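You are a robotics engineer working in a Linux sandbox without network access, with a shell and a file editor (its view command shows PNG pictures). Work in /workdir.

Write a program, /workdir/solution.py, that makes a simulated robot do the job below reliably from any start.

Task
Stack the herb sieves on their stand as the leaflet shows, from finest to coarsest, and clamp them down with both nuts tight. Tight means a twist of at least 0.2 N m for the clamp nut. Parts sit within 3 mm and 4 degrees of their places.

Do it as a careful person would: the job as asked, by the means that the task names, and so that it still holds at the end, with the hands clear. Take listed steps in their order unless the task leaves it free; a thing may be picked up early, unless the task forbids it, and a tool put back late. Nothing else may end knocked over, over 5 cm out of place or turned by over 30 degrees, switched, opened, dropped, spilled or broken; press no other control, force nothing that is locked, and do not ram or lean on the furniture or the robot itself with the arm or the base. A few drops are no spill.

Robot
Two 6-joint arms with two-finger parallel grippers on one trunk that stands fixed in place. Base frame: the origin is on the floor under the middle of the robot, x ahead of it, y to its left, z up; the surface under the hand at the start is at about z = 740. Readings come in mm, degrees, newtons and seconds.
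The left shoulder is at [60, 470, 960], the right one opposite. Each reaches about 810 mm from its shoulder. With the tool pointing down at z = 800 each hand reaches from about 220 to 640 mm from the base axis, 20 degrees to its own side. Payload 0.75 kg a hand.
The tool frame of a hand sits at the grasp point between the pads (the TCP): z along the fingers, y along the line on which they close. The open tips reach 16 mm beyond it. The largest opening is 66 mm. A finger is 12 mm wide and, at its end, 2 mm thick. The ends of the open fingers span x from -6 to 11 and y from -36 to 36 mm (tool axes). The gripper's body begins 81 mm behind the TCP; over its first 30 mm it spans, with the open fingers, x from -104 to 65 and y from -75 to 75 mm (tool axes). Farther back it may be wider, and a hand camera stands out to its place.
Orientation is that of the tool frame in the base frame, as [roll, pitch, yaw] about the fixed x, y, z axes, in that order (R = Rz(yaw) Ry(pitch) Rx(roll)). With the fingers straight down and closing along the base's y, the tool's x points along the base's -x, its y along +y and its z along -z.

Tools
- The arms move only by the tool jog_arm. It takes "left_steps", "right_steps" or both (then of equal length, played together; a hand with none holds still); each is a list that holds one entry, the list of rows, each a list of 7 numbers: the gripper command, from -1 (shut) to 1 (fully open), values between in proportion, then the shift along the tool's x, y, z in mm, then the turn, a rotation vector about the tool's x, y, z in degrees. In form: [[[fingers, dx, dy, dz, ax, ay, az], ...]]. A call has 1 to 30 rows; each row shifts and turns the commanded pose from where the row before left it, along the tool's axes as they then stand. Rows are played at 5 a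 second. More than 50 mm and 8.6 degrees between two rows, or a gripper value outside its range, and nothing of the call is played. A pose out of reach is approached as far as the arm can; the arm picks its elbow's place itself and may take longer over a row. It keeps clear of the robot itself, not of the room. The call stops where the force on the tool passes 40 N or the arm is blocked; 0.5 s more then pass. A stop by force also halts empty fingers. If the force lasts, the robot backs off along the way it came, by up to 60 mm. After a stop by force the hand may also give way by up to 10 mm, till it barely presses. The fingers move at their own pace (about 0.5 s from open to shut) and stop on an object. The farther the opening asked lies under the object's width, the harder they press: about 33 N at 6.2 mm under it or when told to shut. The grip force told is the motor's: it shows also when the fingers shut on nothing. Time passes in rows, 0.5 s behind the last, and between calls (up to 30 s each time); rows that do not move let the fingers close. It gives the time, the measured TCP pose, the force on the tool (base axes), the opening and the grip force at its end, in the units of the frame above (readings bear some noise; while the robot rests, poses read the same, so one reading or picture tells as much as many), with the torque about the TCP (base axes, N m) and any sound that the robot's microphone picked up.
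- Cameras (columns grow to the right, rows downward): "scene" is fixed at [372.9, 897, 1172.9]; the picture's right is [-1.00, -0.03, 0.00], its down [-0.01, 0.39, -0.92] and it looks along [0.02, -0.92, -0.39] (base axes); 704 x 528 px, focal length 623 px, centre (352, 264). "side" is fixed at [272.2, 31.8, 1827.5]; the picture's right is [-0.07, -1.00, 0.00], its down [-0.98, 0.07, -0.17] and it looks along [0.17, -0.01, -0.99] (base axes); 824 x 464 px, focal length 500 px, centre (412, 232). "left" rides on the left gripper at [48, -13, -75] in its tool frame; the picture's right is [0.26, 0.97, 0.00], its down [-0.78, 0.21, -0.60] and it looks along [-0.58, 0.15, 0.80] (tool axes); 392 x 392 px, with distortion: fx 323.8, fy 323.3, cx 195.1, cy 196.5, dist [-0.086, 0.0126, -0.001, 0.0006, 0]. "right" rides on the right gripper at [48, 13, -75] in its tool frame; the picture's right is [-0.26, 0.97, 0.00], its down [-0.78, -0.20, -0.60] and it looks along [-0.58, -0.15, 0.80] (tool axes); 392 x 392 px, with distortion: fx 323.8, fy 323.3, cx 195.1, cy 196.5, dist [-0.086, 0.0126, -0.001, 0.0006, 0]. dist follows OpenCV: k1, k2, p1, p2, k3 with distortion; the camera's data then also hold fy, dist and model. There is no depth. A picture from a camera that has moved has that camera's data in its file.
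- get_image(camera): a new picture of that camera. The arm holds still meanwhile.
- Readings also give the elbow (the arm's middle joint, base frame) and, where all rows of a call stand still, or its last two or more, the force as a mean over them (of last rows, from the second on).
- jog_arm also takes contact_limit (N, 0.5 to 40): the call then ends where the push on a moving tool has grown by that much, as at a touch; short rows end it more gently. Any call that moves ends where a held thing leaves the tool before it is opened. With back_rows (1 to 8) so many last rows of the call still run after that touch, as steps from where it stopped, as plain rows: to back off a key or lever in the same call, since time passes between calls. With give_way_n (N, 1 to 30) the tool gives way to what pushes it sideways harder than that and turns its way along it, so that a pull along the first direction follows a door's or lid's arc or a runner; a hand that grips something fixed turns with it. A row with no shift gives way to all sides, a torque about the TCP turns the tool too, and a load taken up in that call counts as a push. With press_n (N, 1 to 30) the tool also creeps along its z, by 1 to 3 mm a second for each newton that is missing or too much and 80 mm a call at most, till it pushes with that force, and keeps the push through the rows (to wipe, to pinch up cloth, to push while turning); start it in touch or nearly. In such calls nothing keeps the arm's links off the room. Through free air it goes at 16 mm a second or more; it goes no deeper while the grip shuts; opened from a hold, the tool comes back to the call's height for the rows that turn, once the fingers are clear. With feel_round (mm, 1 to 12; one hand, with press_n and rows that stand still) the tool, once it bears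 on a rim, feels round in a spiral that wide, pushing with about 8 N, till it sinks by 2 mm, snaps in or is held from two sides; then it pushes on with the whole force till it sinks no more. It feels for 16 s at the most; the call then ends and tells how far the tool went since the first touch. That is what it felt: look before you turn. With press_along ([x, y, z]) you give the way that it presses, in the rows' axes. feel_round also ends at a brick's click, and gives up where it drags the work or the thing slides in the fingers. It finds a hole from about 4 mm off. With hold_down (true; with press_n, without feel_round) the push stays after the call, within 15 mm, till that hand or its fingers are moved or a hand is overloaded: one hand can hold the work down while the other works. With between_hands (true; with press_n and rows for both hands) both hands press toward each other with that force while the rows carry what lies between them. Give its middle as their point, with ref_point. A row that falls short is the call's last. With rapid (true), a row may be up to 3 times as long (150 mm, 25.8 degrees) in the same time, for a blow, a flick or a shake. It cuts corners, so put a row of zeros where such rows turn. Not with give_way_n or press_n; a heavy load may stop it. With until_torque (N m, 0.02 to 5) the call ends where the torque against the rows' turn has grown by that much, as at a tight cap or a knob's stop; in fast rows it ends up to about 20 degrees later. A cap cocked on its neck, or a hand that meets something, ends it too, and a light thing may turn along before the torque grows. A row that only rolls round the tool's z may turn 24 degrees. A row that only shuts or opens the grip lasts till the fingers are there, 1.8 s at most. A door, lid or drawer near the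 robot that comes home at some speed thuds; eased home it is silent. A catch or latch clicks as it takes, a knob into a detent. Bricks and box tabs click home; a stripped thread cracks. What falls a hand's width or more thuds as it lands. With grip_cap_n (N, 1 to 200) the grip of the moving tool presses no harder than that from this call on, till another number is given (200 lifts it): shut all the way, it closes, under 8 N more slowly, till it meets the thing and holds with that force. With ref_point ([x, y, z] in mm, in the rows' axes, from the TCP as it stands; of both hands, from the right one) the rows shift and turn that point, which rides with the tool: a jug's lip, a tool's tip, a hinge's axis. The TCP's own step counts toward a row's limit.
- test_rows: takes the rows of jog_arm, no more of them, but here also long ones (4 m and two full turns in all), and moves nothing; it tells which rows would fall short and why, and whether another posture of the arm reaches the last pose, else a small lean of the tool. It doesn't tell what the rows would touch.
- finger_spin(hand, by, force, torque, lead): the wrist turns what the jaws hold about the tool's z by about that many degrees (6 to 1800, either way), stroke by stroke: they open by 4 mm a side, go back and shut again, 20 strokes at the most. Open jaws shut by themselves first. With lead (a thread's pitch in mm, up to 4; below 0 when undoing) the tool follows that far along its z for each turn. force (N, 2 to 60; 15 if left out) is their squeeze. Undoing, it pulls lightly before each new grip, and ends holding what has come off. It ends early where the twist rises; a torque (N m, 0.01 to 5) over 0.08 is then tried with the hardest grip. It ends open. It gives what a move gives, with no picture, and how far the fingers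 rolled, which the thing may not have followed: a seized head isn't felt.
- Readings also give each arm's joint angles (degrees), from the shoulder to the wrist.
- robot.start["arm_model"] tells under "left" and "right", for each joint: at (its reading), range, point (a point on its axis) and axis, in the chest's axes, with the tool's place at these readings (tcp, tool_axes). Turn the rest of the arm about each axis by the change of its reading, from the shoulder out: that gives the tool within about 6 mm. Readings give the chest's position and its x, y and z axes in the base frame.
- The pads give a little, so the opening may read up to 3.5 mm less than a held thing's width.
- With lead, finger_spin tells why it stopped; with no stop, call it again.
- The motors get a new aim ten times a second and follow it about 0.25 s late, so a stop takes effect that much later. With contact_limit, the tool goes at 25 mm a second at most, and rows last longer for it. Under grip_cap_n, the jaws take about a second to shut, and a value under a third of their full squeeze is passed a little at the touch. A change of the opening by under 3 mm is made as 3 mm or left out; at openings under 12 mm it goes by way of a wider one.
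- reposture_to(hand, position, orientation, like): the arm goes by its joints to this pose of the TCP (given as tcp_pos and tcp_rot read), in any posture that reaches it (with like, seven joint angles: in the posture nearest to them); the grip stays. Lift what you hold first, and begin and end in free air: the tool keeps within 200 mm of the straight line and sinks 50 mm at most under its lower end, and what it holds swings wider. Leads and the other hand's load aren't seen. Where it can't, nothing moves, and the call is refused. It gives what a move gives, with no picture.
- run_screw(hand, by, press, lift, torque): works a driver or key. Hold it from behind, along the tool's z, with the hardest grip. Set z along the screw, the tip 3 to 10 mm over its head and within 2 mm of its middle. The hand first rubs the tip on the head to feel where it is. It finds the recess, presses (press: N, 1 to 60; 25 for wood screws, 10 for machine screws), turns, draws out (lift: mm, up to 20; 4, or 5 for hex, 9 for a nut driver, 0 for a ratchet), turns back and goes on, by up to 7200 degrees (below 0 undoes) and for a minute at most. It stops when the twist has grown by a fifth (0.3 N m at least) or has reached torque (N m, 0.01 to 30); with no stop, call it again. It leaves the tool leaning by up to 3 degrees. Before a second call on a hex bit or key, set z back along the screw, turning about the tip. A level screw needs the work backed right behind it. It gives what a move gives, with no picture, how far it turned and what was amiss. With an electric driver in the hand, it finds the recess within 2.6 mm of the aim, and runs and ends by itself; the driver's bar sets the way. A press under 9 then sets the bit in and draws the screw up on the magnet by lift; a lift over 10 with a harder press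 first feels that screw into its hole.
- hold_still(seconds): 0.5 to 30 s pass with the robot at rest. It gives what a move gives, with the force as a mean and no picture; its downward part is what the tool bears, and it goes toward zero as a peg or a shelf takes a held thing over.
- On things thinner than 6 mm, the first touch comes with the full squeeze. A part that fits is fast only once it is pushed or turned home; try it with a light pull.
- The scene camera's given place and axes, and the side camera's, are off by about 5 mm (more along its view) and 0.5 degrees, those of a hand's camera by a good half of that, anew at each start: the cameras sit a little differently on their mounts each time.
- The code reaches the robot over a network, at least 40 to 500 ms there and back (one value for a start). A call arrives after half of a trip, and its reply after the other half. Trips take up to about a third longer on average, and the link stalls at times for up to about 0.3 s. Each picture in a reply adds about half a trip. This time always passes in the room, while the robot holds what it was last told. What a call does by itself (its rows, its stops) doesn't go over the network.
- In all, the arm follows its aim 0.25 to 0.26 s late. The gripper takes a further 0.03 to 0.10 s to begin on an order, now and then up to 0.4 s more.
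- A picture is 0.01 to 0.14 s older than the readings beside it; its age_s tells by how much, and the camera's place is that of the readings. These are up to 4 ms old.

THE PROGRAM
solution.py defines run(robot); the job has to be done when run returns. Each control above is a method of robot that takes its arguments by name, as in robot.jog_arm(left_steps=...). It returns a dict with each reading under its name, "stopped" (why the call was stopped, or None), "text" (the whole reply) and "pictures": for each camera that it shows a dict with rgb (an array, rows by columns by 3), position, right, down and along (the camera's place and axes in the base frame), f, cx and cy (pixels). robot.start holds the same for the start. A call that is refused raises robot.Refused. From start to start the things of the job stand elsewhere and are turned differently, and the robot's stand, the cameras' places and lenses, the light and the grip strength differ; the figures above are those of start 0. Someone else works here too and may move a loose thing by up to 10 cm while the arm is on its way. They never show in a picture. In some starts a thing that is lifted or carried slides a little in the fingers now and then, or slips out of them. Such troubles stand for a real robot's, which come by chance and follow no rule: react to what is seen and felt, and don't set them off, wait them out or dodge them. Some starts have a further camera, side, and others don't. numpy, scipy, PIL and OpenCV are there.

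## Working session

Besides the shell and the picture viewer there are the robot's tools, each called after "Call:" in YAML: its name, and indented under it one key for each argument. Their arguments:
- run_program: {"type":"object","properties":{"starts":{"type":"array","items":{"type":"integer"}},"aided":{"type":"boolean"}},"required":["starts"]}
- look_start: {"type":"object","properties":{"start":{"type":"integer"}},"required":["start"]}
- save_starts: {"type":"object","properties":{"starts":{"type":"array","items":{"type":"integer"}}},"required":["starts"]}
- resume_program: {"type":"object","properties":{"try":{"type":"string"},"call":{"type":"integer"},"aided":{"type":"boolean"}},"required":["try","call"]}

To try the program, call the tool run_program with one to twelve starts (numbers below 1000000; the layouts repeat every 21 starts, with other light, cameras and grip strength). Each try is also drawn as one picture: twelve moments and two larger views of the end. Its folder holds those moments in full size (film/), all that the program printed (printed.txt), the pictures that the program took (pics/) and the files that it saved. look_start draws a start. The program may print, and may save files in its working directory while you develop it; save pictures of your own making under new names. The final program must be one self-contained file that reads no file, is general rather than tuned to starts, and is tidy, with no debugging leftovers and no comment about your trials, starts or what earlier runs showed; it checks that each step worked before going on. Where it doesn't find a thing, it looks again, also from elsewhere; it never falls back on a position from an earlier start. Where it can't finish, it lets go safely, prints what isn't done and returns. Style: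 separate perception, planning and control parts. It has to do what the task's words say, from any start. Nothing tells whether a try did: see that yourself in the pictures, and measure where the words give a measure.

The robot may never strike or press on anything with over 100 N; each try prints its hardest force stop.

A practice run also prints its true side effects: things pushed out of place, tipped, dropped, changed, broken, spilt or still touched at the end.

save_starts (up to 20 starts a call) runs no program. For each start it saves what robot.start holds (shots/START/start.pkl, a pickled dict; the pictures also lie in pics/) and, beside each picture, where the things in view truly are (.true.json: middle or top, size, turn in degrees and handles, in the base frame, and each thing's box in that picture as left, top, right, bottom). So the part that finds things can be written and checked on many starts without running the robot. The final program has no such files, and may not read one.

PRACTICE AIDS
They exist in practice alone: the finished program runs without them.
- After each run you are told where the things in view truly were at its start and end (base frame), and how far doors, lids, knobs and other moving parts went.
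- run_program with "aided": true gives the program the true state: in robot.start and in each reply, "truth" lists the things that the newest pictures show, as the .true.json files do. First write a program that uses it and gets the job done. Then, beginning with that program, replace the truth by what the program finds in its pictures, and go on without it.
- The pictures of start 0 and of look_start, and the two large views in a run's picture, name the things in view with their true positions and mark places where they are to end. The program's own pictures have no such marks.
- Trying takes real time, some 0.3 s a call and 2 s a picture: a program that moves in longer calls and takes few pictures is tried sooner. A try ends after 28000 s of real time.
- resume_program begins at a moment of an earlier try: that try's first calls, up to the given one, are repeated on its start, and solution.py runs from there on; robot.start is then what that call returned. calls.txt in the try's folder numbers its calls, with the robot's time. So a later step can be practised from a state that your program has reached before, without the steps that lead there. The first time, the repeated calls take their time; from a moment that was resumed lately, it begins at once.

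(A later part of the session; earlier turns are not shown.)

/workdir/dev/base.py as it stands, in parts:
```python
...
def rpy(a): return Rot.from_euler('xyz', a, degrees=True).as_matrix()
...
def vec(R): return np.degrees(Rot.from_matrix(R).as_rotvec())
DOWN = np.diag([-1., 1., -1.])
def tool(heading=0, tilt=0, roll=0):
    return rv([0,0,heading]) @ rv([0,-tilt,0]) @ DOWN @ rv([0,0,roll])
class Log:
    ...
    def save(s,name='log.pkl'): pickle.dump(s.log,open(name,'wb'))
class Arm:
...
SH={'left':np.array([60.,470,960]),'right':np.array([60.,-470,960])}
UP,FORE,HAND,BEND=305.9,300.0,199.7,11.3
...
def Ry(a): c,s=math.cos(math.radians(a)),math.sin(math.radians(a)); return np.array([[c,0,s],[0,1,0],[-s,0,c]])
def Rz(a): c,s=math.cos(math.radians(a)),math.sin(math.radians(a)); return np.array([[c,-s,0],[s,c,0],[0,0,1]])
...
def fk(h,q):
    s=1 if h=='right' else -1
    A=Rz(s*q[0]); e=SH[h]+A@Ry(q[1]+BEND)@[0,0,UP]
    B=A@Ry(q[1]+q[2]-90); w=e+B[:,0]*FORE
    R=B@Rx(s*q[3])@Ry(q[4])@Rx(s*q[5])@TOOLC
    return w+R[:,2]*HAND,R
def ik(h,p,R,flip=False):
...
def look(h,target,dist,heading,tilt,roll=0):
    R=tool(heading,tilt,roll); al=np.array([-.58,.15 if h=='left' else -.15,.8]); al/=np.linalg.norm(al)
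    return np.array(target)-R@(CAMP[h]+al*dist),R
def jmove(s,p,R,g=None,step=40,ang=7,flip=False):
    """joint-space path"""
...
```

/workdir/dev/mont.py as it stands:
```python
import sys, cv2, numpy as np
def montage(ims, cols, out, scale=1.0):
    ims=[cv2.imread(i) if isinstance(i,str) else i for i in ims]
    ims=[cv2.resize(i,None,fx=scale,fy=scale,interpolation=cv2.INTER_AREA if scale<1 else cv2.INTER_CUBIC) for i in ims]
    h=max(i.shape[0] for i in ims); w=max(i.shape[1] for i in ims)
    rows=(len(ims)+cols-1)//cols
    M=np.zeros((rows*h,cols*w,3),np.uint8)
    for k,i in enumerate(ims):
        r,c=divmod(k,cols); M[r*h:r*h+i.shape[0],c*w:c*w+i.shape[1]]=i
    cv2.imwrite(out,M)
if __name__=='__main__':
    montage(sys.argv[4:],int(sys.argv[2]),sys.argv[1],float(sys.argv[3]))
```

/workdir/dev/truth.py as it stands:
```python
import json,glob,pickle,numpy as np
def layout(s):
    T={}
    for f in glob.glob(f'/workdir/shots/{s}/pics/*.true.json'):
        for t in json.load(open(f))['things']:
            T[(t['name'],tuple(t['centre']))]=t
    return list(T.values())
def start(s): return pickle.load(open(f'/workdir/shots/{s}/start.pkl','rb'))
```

View /workdir/v/a.png

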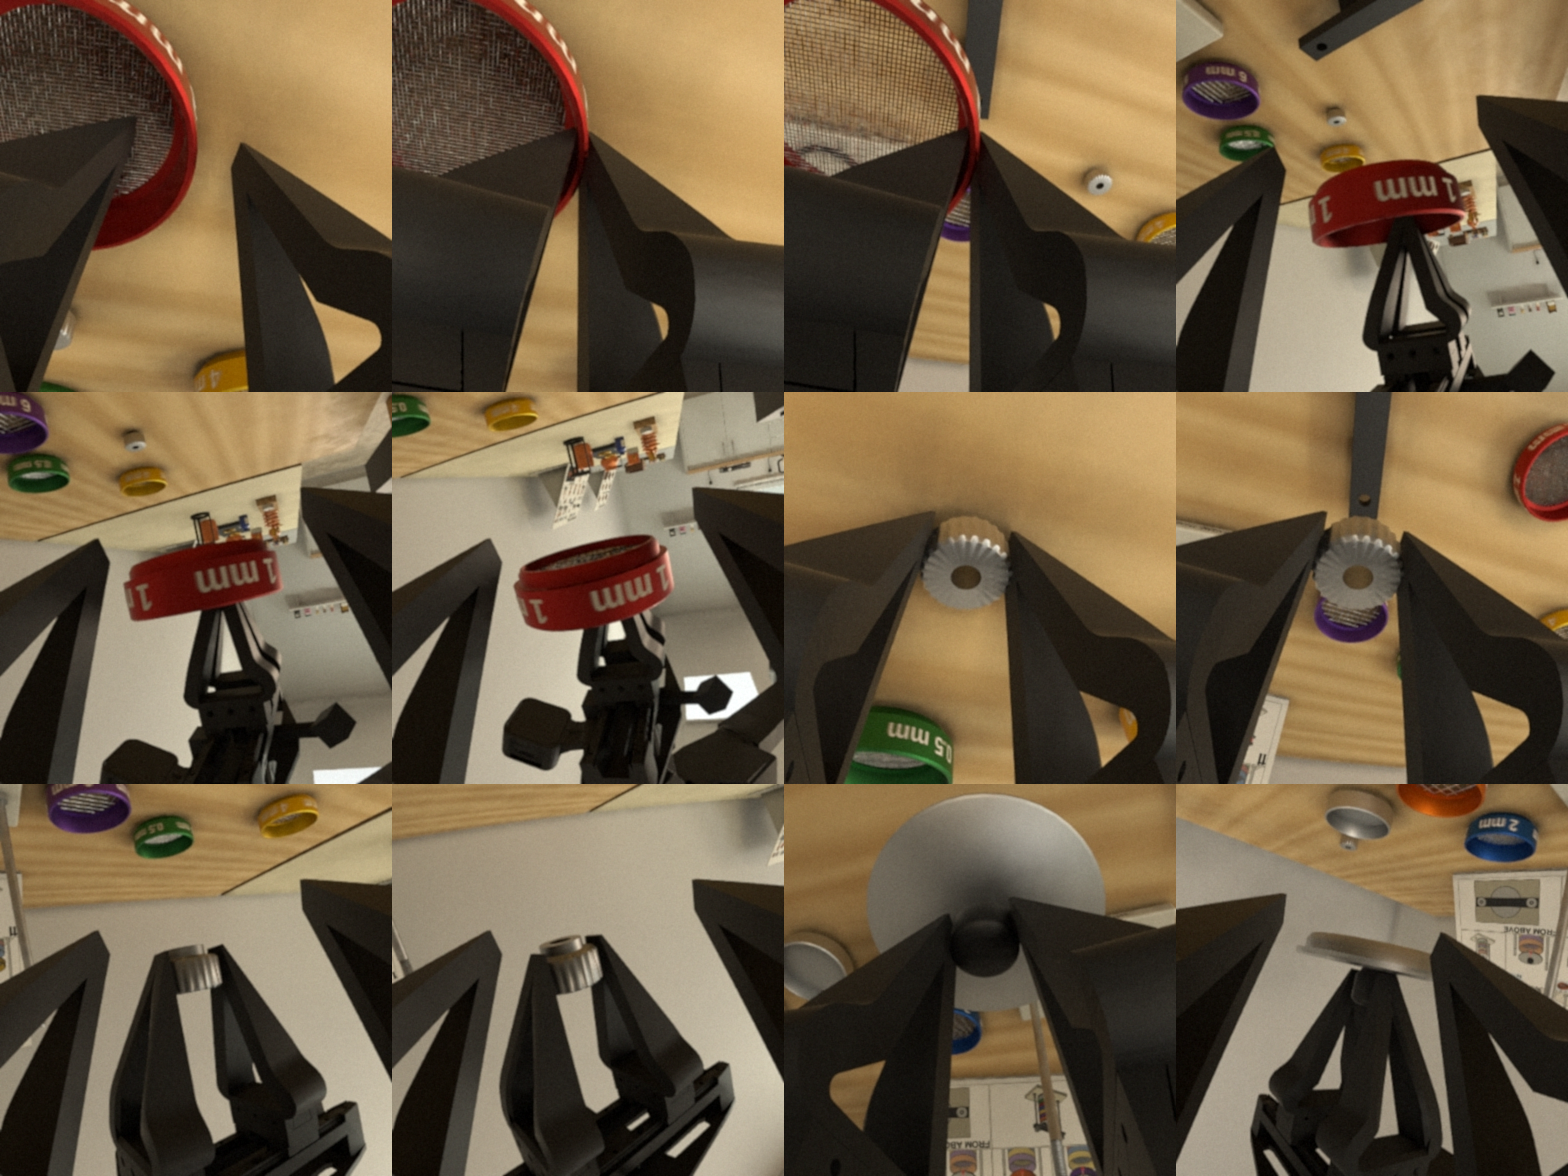

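```bash
cd /workdir; python3 - <<'EOF'
import sys; sys.path.insert(0,'dev')
from base import *
log=pickle.load(open('runs/004_start0/log.pkl','rb'))
for i,(n,k,o) in enumerate(log):
    if n=='get_image':
        print(i,k,[(t['name'],t.get('box')) for t in o['truth']]); 
        if i>8: break
print(log[4][2]['truth'][0], {k:v for k,v in log[4][2]['pictures']['left'].items() if k!='rgb'})
import cv2
P='runs/006_start0/pics/'
a=cv2.imread(P+'026_right.png')[120:260,100:300]; b=cv2.imread(P+'024_right.png')[120:260,100:300]
c=cv2.imread(P+'056_right.png')[120:260,100:300]; d=cv2.imread(P+'084_left.png')[120:260,100:300]
M=np.vstack([np.hstack([a,b]),np.hstack([c,d])])
cv2.imwrite('v/a.png',(255*(cv2.resize(M,None,fx=3.5,fy=3.5,interpolation=cv2.INTER_CUBIC)/255)**.7).astype(np.uint8))
EOF
```

```text
4 {'camera': 'left'} [('catch pan', None), ('green sieve', None), ('red sieve', None), ('blue sieve', None), ('yellow sieve', None), ('purple sieve', None), ('orange sieve', None), ('sieve lid', None), ('clamp bar', None), ('clamp nut', None), ('clamp nut', None), ('sieve stand', None)]
6 {'camera': 'left'} [('catch pan', None), ('green sieve', None), ('red sieve', None), ('blue sieve', None), ('yellow sieve', None), ('purple sieve', None), ('orange sieve', None), ('sieve lid', None), ('clamp bar', None), ('clamp nut', None), ('clamp nut', None), ('sieve stand', None)]
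8 {'camera': 'left'} [('catch pan', None), ('green sieve', None), ('red sieve', None), ('blue sieve', None), ('yellow sieve', None), ('purple sieve', None), ('orange sieve', None), ('sieve lid', None), ('clamp bar', None), ('clamp nut', None), ('clamp nut', None), ('sieve stand', None)]
10 {'camera': 'left'} [('catch pan', None), ('green sieve', None), ('red sieve', None), ('blue sieve', None), ('yellow sieve', None), ('purple sieve', None), ('orange sieve', None), ('sieve lid', None), ('clamp bar', None), ('clamp nut', None), ('clamp nut', None), ('sieve stand', None)]
{'name': 'catch pan', 'centre': [496.0, -302.0, 753.0], 'size': [80.0, 80.0, 26.0], 'yaw': 66.0, 'tilt': 0, 'foot_top_z': [740.0, 766.0]} {'position': array([ 340.7,  250.3, 1022.1]), 'right': array([-0.3,  1. ,  0. ]), 'down': array([0.8, 0.2, 0.6]), 'along': array([ 0.6,  0.2, -0.8]), 'f': 323.8, 'cx': 195.1, 'cy': 196.5, 'fy': 323.3, 'dist': array([-0.1,  0. , -0. ,  0. ,  0. ]), 'model': 'radial', 'age_s': 0.047}
```

View /workdir/v/a.png

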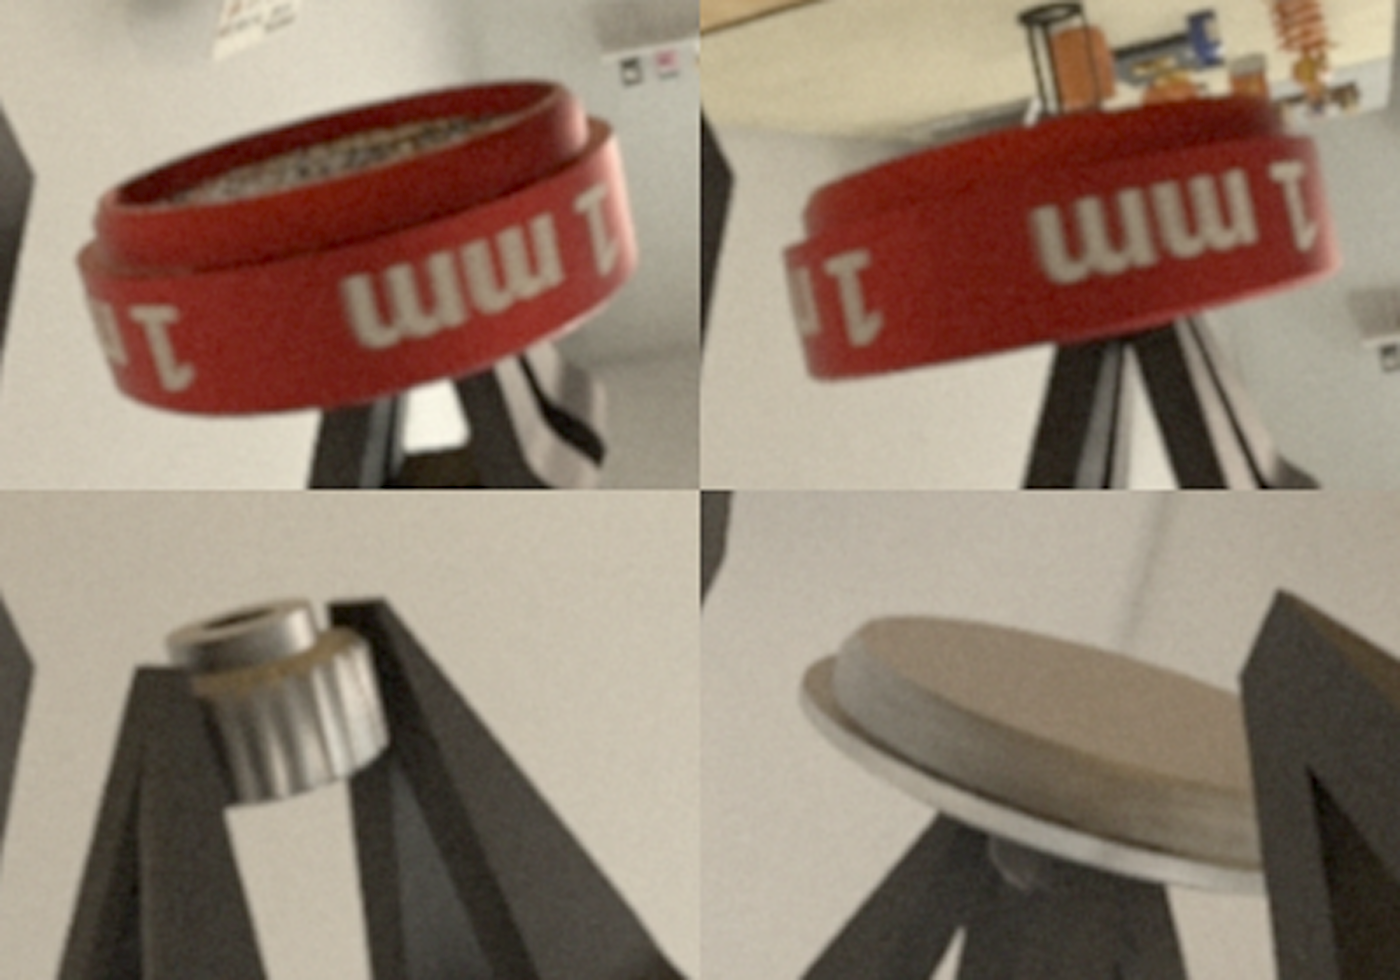

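```bash
cd /workdir; python3 dev/mont.py v/a.png 6 0.72 $(for i in 1 2 3 4 5 6 7 8 9 10 11 12 13 14 15 16 17 18 23 24 27 29 33 38; do echo shots/$i/pics/000_right.png; done)
```

```text
(no output)
```

View /workdir/v/a.png

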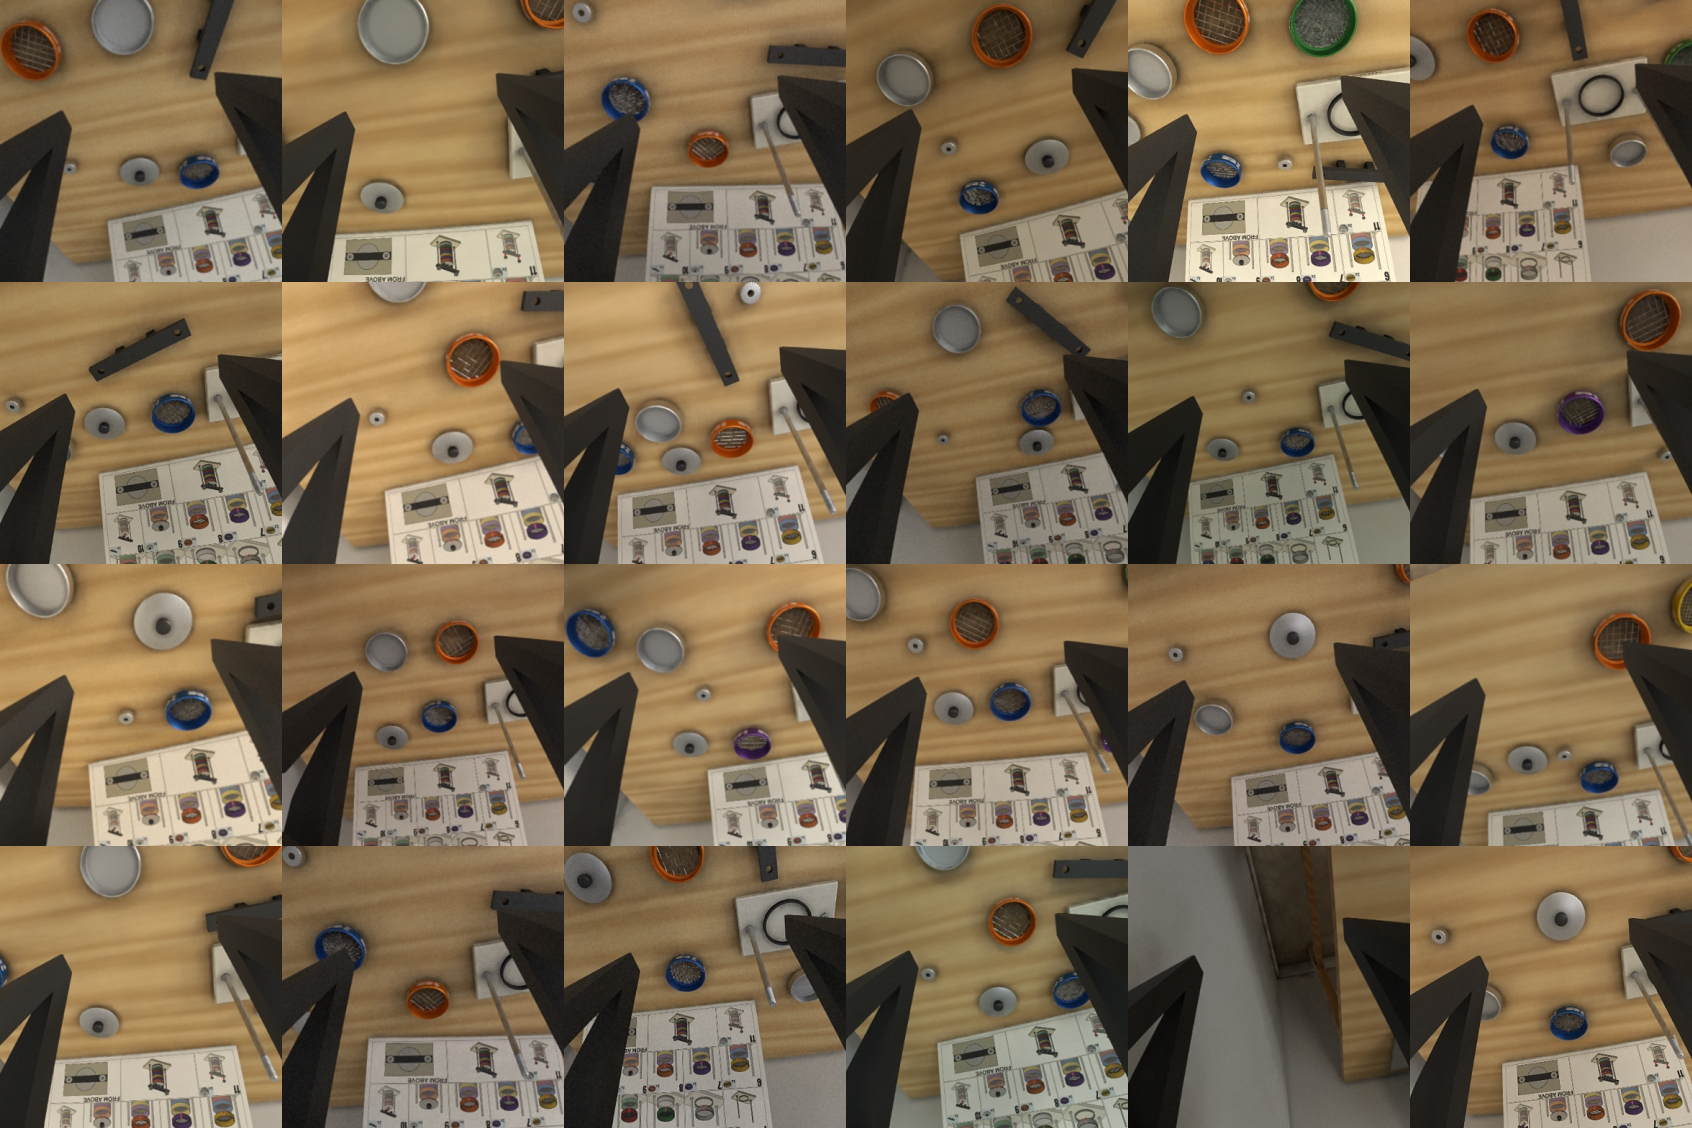

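```bash
cd /workdir; cat > dev/cam.py <<'EOF'
from base import *
class Cam:
    def __init__(s,d):
        s.t=np.array(d['position'],float); M=np.array([d['right'],d['down'],d['along']],float).T
        u,_,v=np.linalg.svd(M); s.R=u@v; s.fx=d['f']; s.fy=d.get('fy',d['f']); s.cx=d['cx']; s.cy=d['cy']; s.k=np.array(d.get('dist',np.zeros(5)),float); s.rgb=d['rgb']
    def proj(s,P,R=None,t=None):
        Q=(np.asarray(P,float)-(s.t if t is None else t))@(s.R if R is None else R)
        z=np.maximum(Q[...,2],1e-3); x=Q[...,0]/z; y=Q[...,1]/z; r=np.minimum(x*x+y*y,2.0); k1,k2,p1,p2,k3=s.k
        g=1+r*(k1+r*(k2+r*k3))
        return np.stack([s.fx*(x*g+2*p1*x*y+p2*(r+2*x*x))+s.cx,s.fy*(y*g+p1*(r+2*y*y)+2*p2*x*y)+s.cy],-1)
EOF
python3 - <<'EOF'
import sys; sys.path.insert(0,'dev')
from cam import *
import truth
def grid(c,p,R,ax,rng,K=3,box=None):
    im=(255*(cv2.resize(c.rgb[...,::-1],None,fx=K,fy=K,interpolation=cv2.INTER_CUBIC)/255)**.6).astype(np.uint8); pts=[]
    for a in range(rng[0],rng[1]+1,20):
        for z in range(-240,21,20):
            l=np.zeros(3); l[ax]=a; l[2]=z
            u=(c.proj(p+R@l)+.5)*K; pts.append(u); cv2.circle(im,tuple(int(x) for x in u),3 if a==0 or z==0 or a%100==0 and z%100==0 else 1,(0,0,255) if a==0 or z==0 else (0,255,255),-1)
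    pts=np.array(pts); lo=np.maximum(pts.min(0)-20,0).astype(int); hi=(pts.max(0)+20).astype(int)
    return im[lo[1]:hi[1],lo[0]:hi[0]]
log=pickle.load(open('runs/004_start0/log.pkl','rb'))
i=[i for i,(n,k,o) in enumerate(log) if n=='get_image' and k['camera']=='scene'][1]
o=log[i-2][2]; c=Cam(log[i][2]['pictures']['scene'])
a=grid(c,np.array(o['left_tcp_pos']),rpy(o['left_tcp_rot']),0,(-140,100),3)
d=truth.start(9); b=grid(Cam(d['pictures']['scene']),np.array(d['left_tcp_pos']),rpy(d['left_tcp_rot']),1,(-100,100),3)
d=truth.start(33); e=cv2.resize(d['pictures']['side']['rgb'][...,::-1],None,fx=.8,fy=.8); print(d['right_tcp_rot'],d['right_joint angles'])
for s in range(40):
    d=truth.start(s)
    for h in ('left','right'):
        if np.linalg.norm(vec(rpy(d[h+'_tcp_rot']).T@DOWN))>5: print(s,h,d[h+'_tcp_pos'],d[h+'_tcp_rot'],d[h+'_joint angles'])
from mont import montage
montage([a,e],2,'v/a.png')
EOF
```

```text
[179.6, -1.1, -180.0] [-22.6, -16.8, 0.0, 108.7, -0.1, 89.3, -22.6]
```

View /workdir/v/a.png

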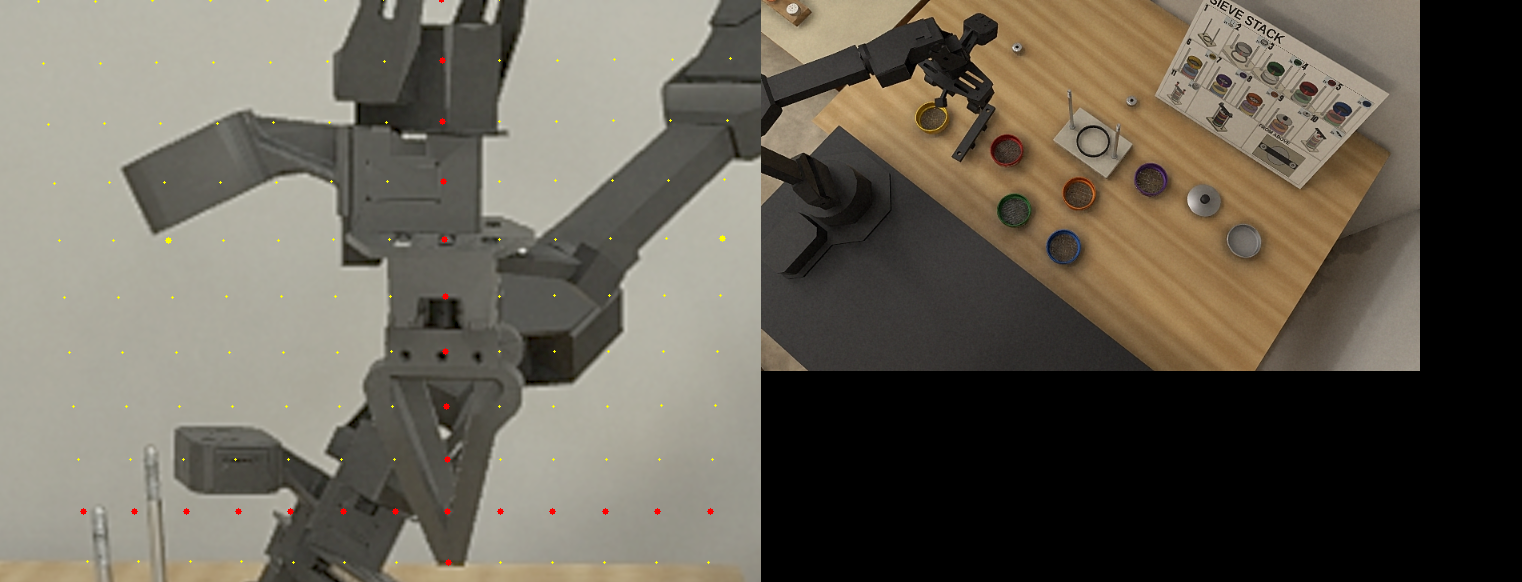

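```bash
cd /workdir; cat >> dev/base.py <<'EOF'
def hand_spheres(h,opening=66):
    S=[]; y0=opening/2; cy=-13 if h=='left' else 13
    for z in (13,5,-5,-17,-30,-44,-58):
        r=max(2.5,(2+(16-z)*.3)/2); w=6+(16-z)*.29
        for s in(-1,1):
            for e in(-1,1): S.append([2+e*(w-r),s*(y0+r),z,r])
    S+=[[x,y,-85,17] for x in(-10,10) for y in range(-60,61,20)]+[[x,y,-98,12] for x in(-25,25) for y in(-30,0,30)]
    S+=[[53,cy,-80,16],[32,cy*.6,-88,9],[-50,0,-128,18],[-8,0,-120,34],[-5,0,-160,42],[0,0,-200,42]]+[[x,y,z,22] for x,z in((-100,-118),(-78,-126)) for y in(-8,8)]
    return np.array(S,float)
def arm_spheres(h,q,opening=66):
    s=1 if h=='right' else -1
    p,R=fk(h,q); S=hand_spheres(h,opening); P=p+S[:,:3]@R.T
    e=SH[h]+Rz(s*q[0])@Ry(q[1]+BEND)@[0,0,UP]; w=p-R[:,2]*HAND
    A=[[*(w+(e-w)*t),42 if t<.4 else 30] for t in np.linspace(.15,1,7)]+[[*(e+(SH[h]-e)*t),32] for t in np.linspace(.15,.75,5)]
    return np.vstack([np.c_[P,S[:,3]],A])
def gap(S,cyl,other=None):
    """cyl rows: x,y,r,top"""
    d=np.hypot(S[:,None,0]-cyl[:,0],S[:,None,1]-cyl[:,1])-cyl[:,2]; z=S[:,None,2]-cyl[:,3]
    g=(np.where((d>0)&(z>0),np.hypot(d,z),np.maximum(d,z))-S[:,None,3]).min()
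    if other is not None: g=min(g,(np.linalg.norm(S[:,None,:3]-other[:,:3],axis=2)-S[:,None,3]-other[:,3]).min())
    return g
LIM=np.array([[-175,175],[-104,70],[14,172],[-170,170],[-100,120],[-170,170]])
def truth_cyl(T):
    C=[[400,0,5000,740]]
    for t in T:
        x,y,_=t['centre']
        if t['name']=='sieve stand': C+=[[x,y+66,4,954],[x,y-66,4,954],[x,y,100,762]]; C+=[[x+270+200,y+dy,200,1010] for dy in range(-400,101,100)]+[[x+180+200,y+dy,200,860] for dy in range(-400,101,100)]
        elif t['name']!='leaflet': C.append([x,y,max(t['size'][:2])/2,t['foot_top_z'][1]])
    return np.array(C,float)
EOF
cat > dev/e3.py <<'EOF'
def run(robot):
    r=Log(robot); A={h:Arm(r,h) for h in('left','right')}
    rng=np.random.default_rng(1); T=robot.start['truth']; cyl=truth_cyl(T); t0=time.time()
    def cur(h): return ik(h,A[h].p,A[h].R)
    def free(h,q0,q1):
        o='left' if h=='right' else 'right'; O=arm_spheres(o,cur(o))
        return all(gap(arm_spheres(h,q0+(q1-q0)*t),cyl,O)>25 for t in np.linspace(0.05,1,15))
    try:
        for h in A: A[h].jmove([330,np.sign(SH[h][1])*440,1050],tool(0,0))
        for h in A:
            a=A[h]; n=0; home=cur(h)
            while n<22:
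                t=T[rng.integers(len(T))]
                if t['name'] in('leaflet','clamp nut'): continue
                c=np.array([*t['centre'][:2],760.]); az=math.degrees(math.atan2(c[1]-SH[h][1],c[0]-60))
                p,R=look(h,c+[*rng.uniform(-40,40,2),0],rng.uniform(170,380),az+rng.uniform(-50,50),rng.uniform(-30,40),rng.uniform(-25,25))
                q=ik(h,p,R)
                if q is None or (q<LIM[:,0]).any() or (q>LIM[:,1]).any() or q[4]<15 or q[2]<25 or not free(h,cur(h),q): continue
                a.jmove(p,R); r.get_image(camera=h); n+=1
                if n%6==0:
                    for sg in(1,-1):
                        a.jmove(*fk(h,q+sg*np.array([1.5,1.5,-1.5,3,3,3]))); a.jmove(p,R); r.get_image(camera=h)
            for k in range(200):
                q=home if k==0 else ik(h,A[h].p+rng.uniform(-100,100,3)+[0,0,100],A[h].R)
                if q is not None and free(h,cur(h),q) and free(h,q,home): a.jmove(*fk(h,q)); a.jmove(*fk(h,home)); break
        print('real',time.time()-t0)
    finally:
        r.save()
EOF
cat dev/base.py dev/e3.py > solution.py; for s in 2 5 9 12; do python3 dev/mock.py $s; done
```

```text
dry run ok
dry run ok
dry run ok
dry run ok
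```

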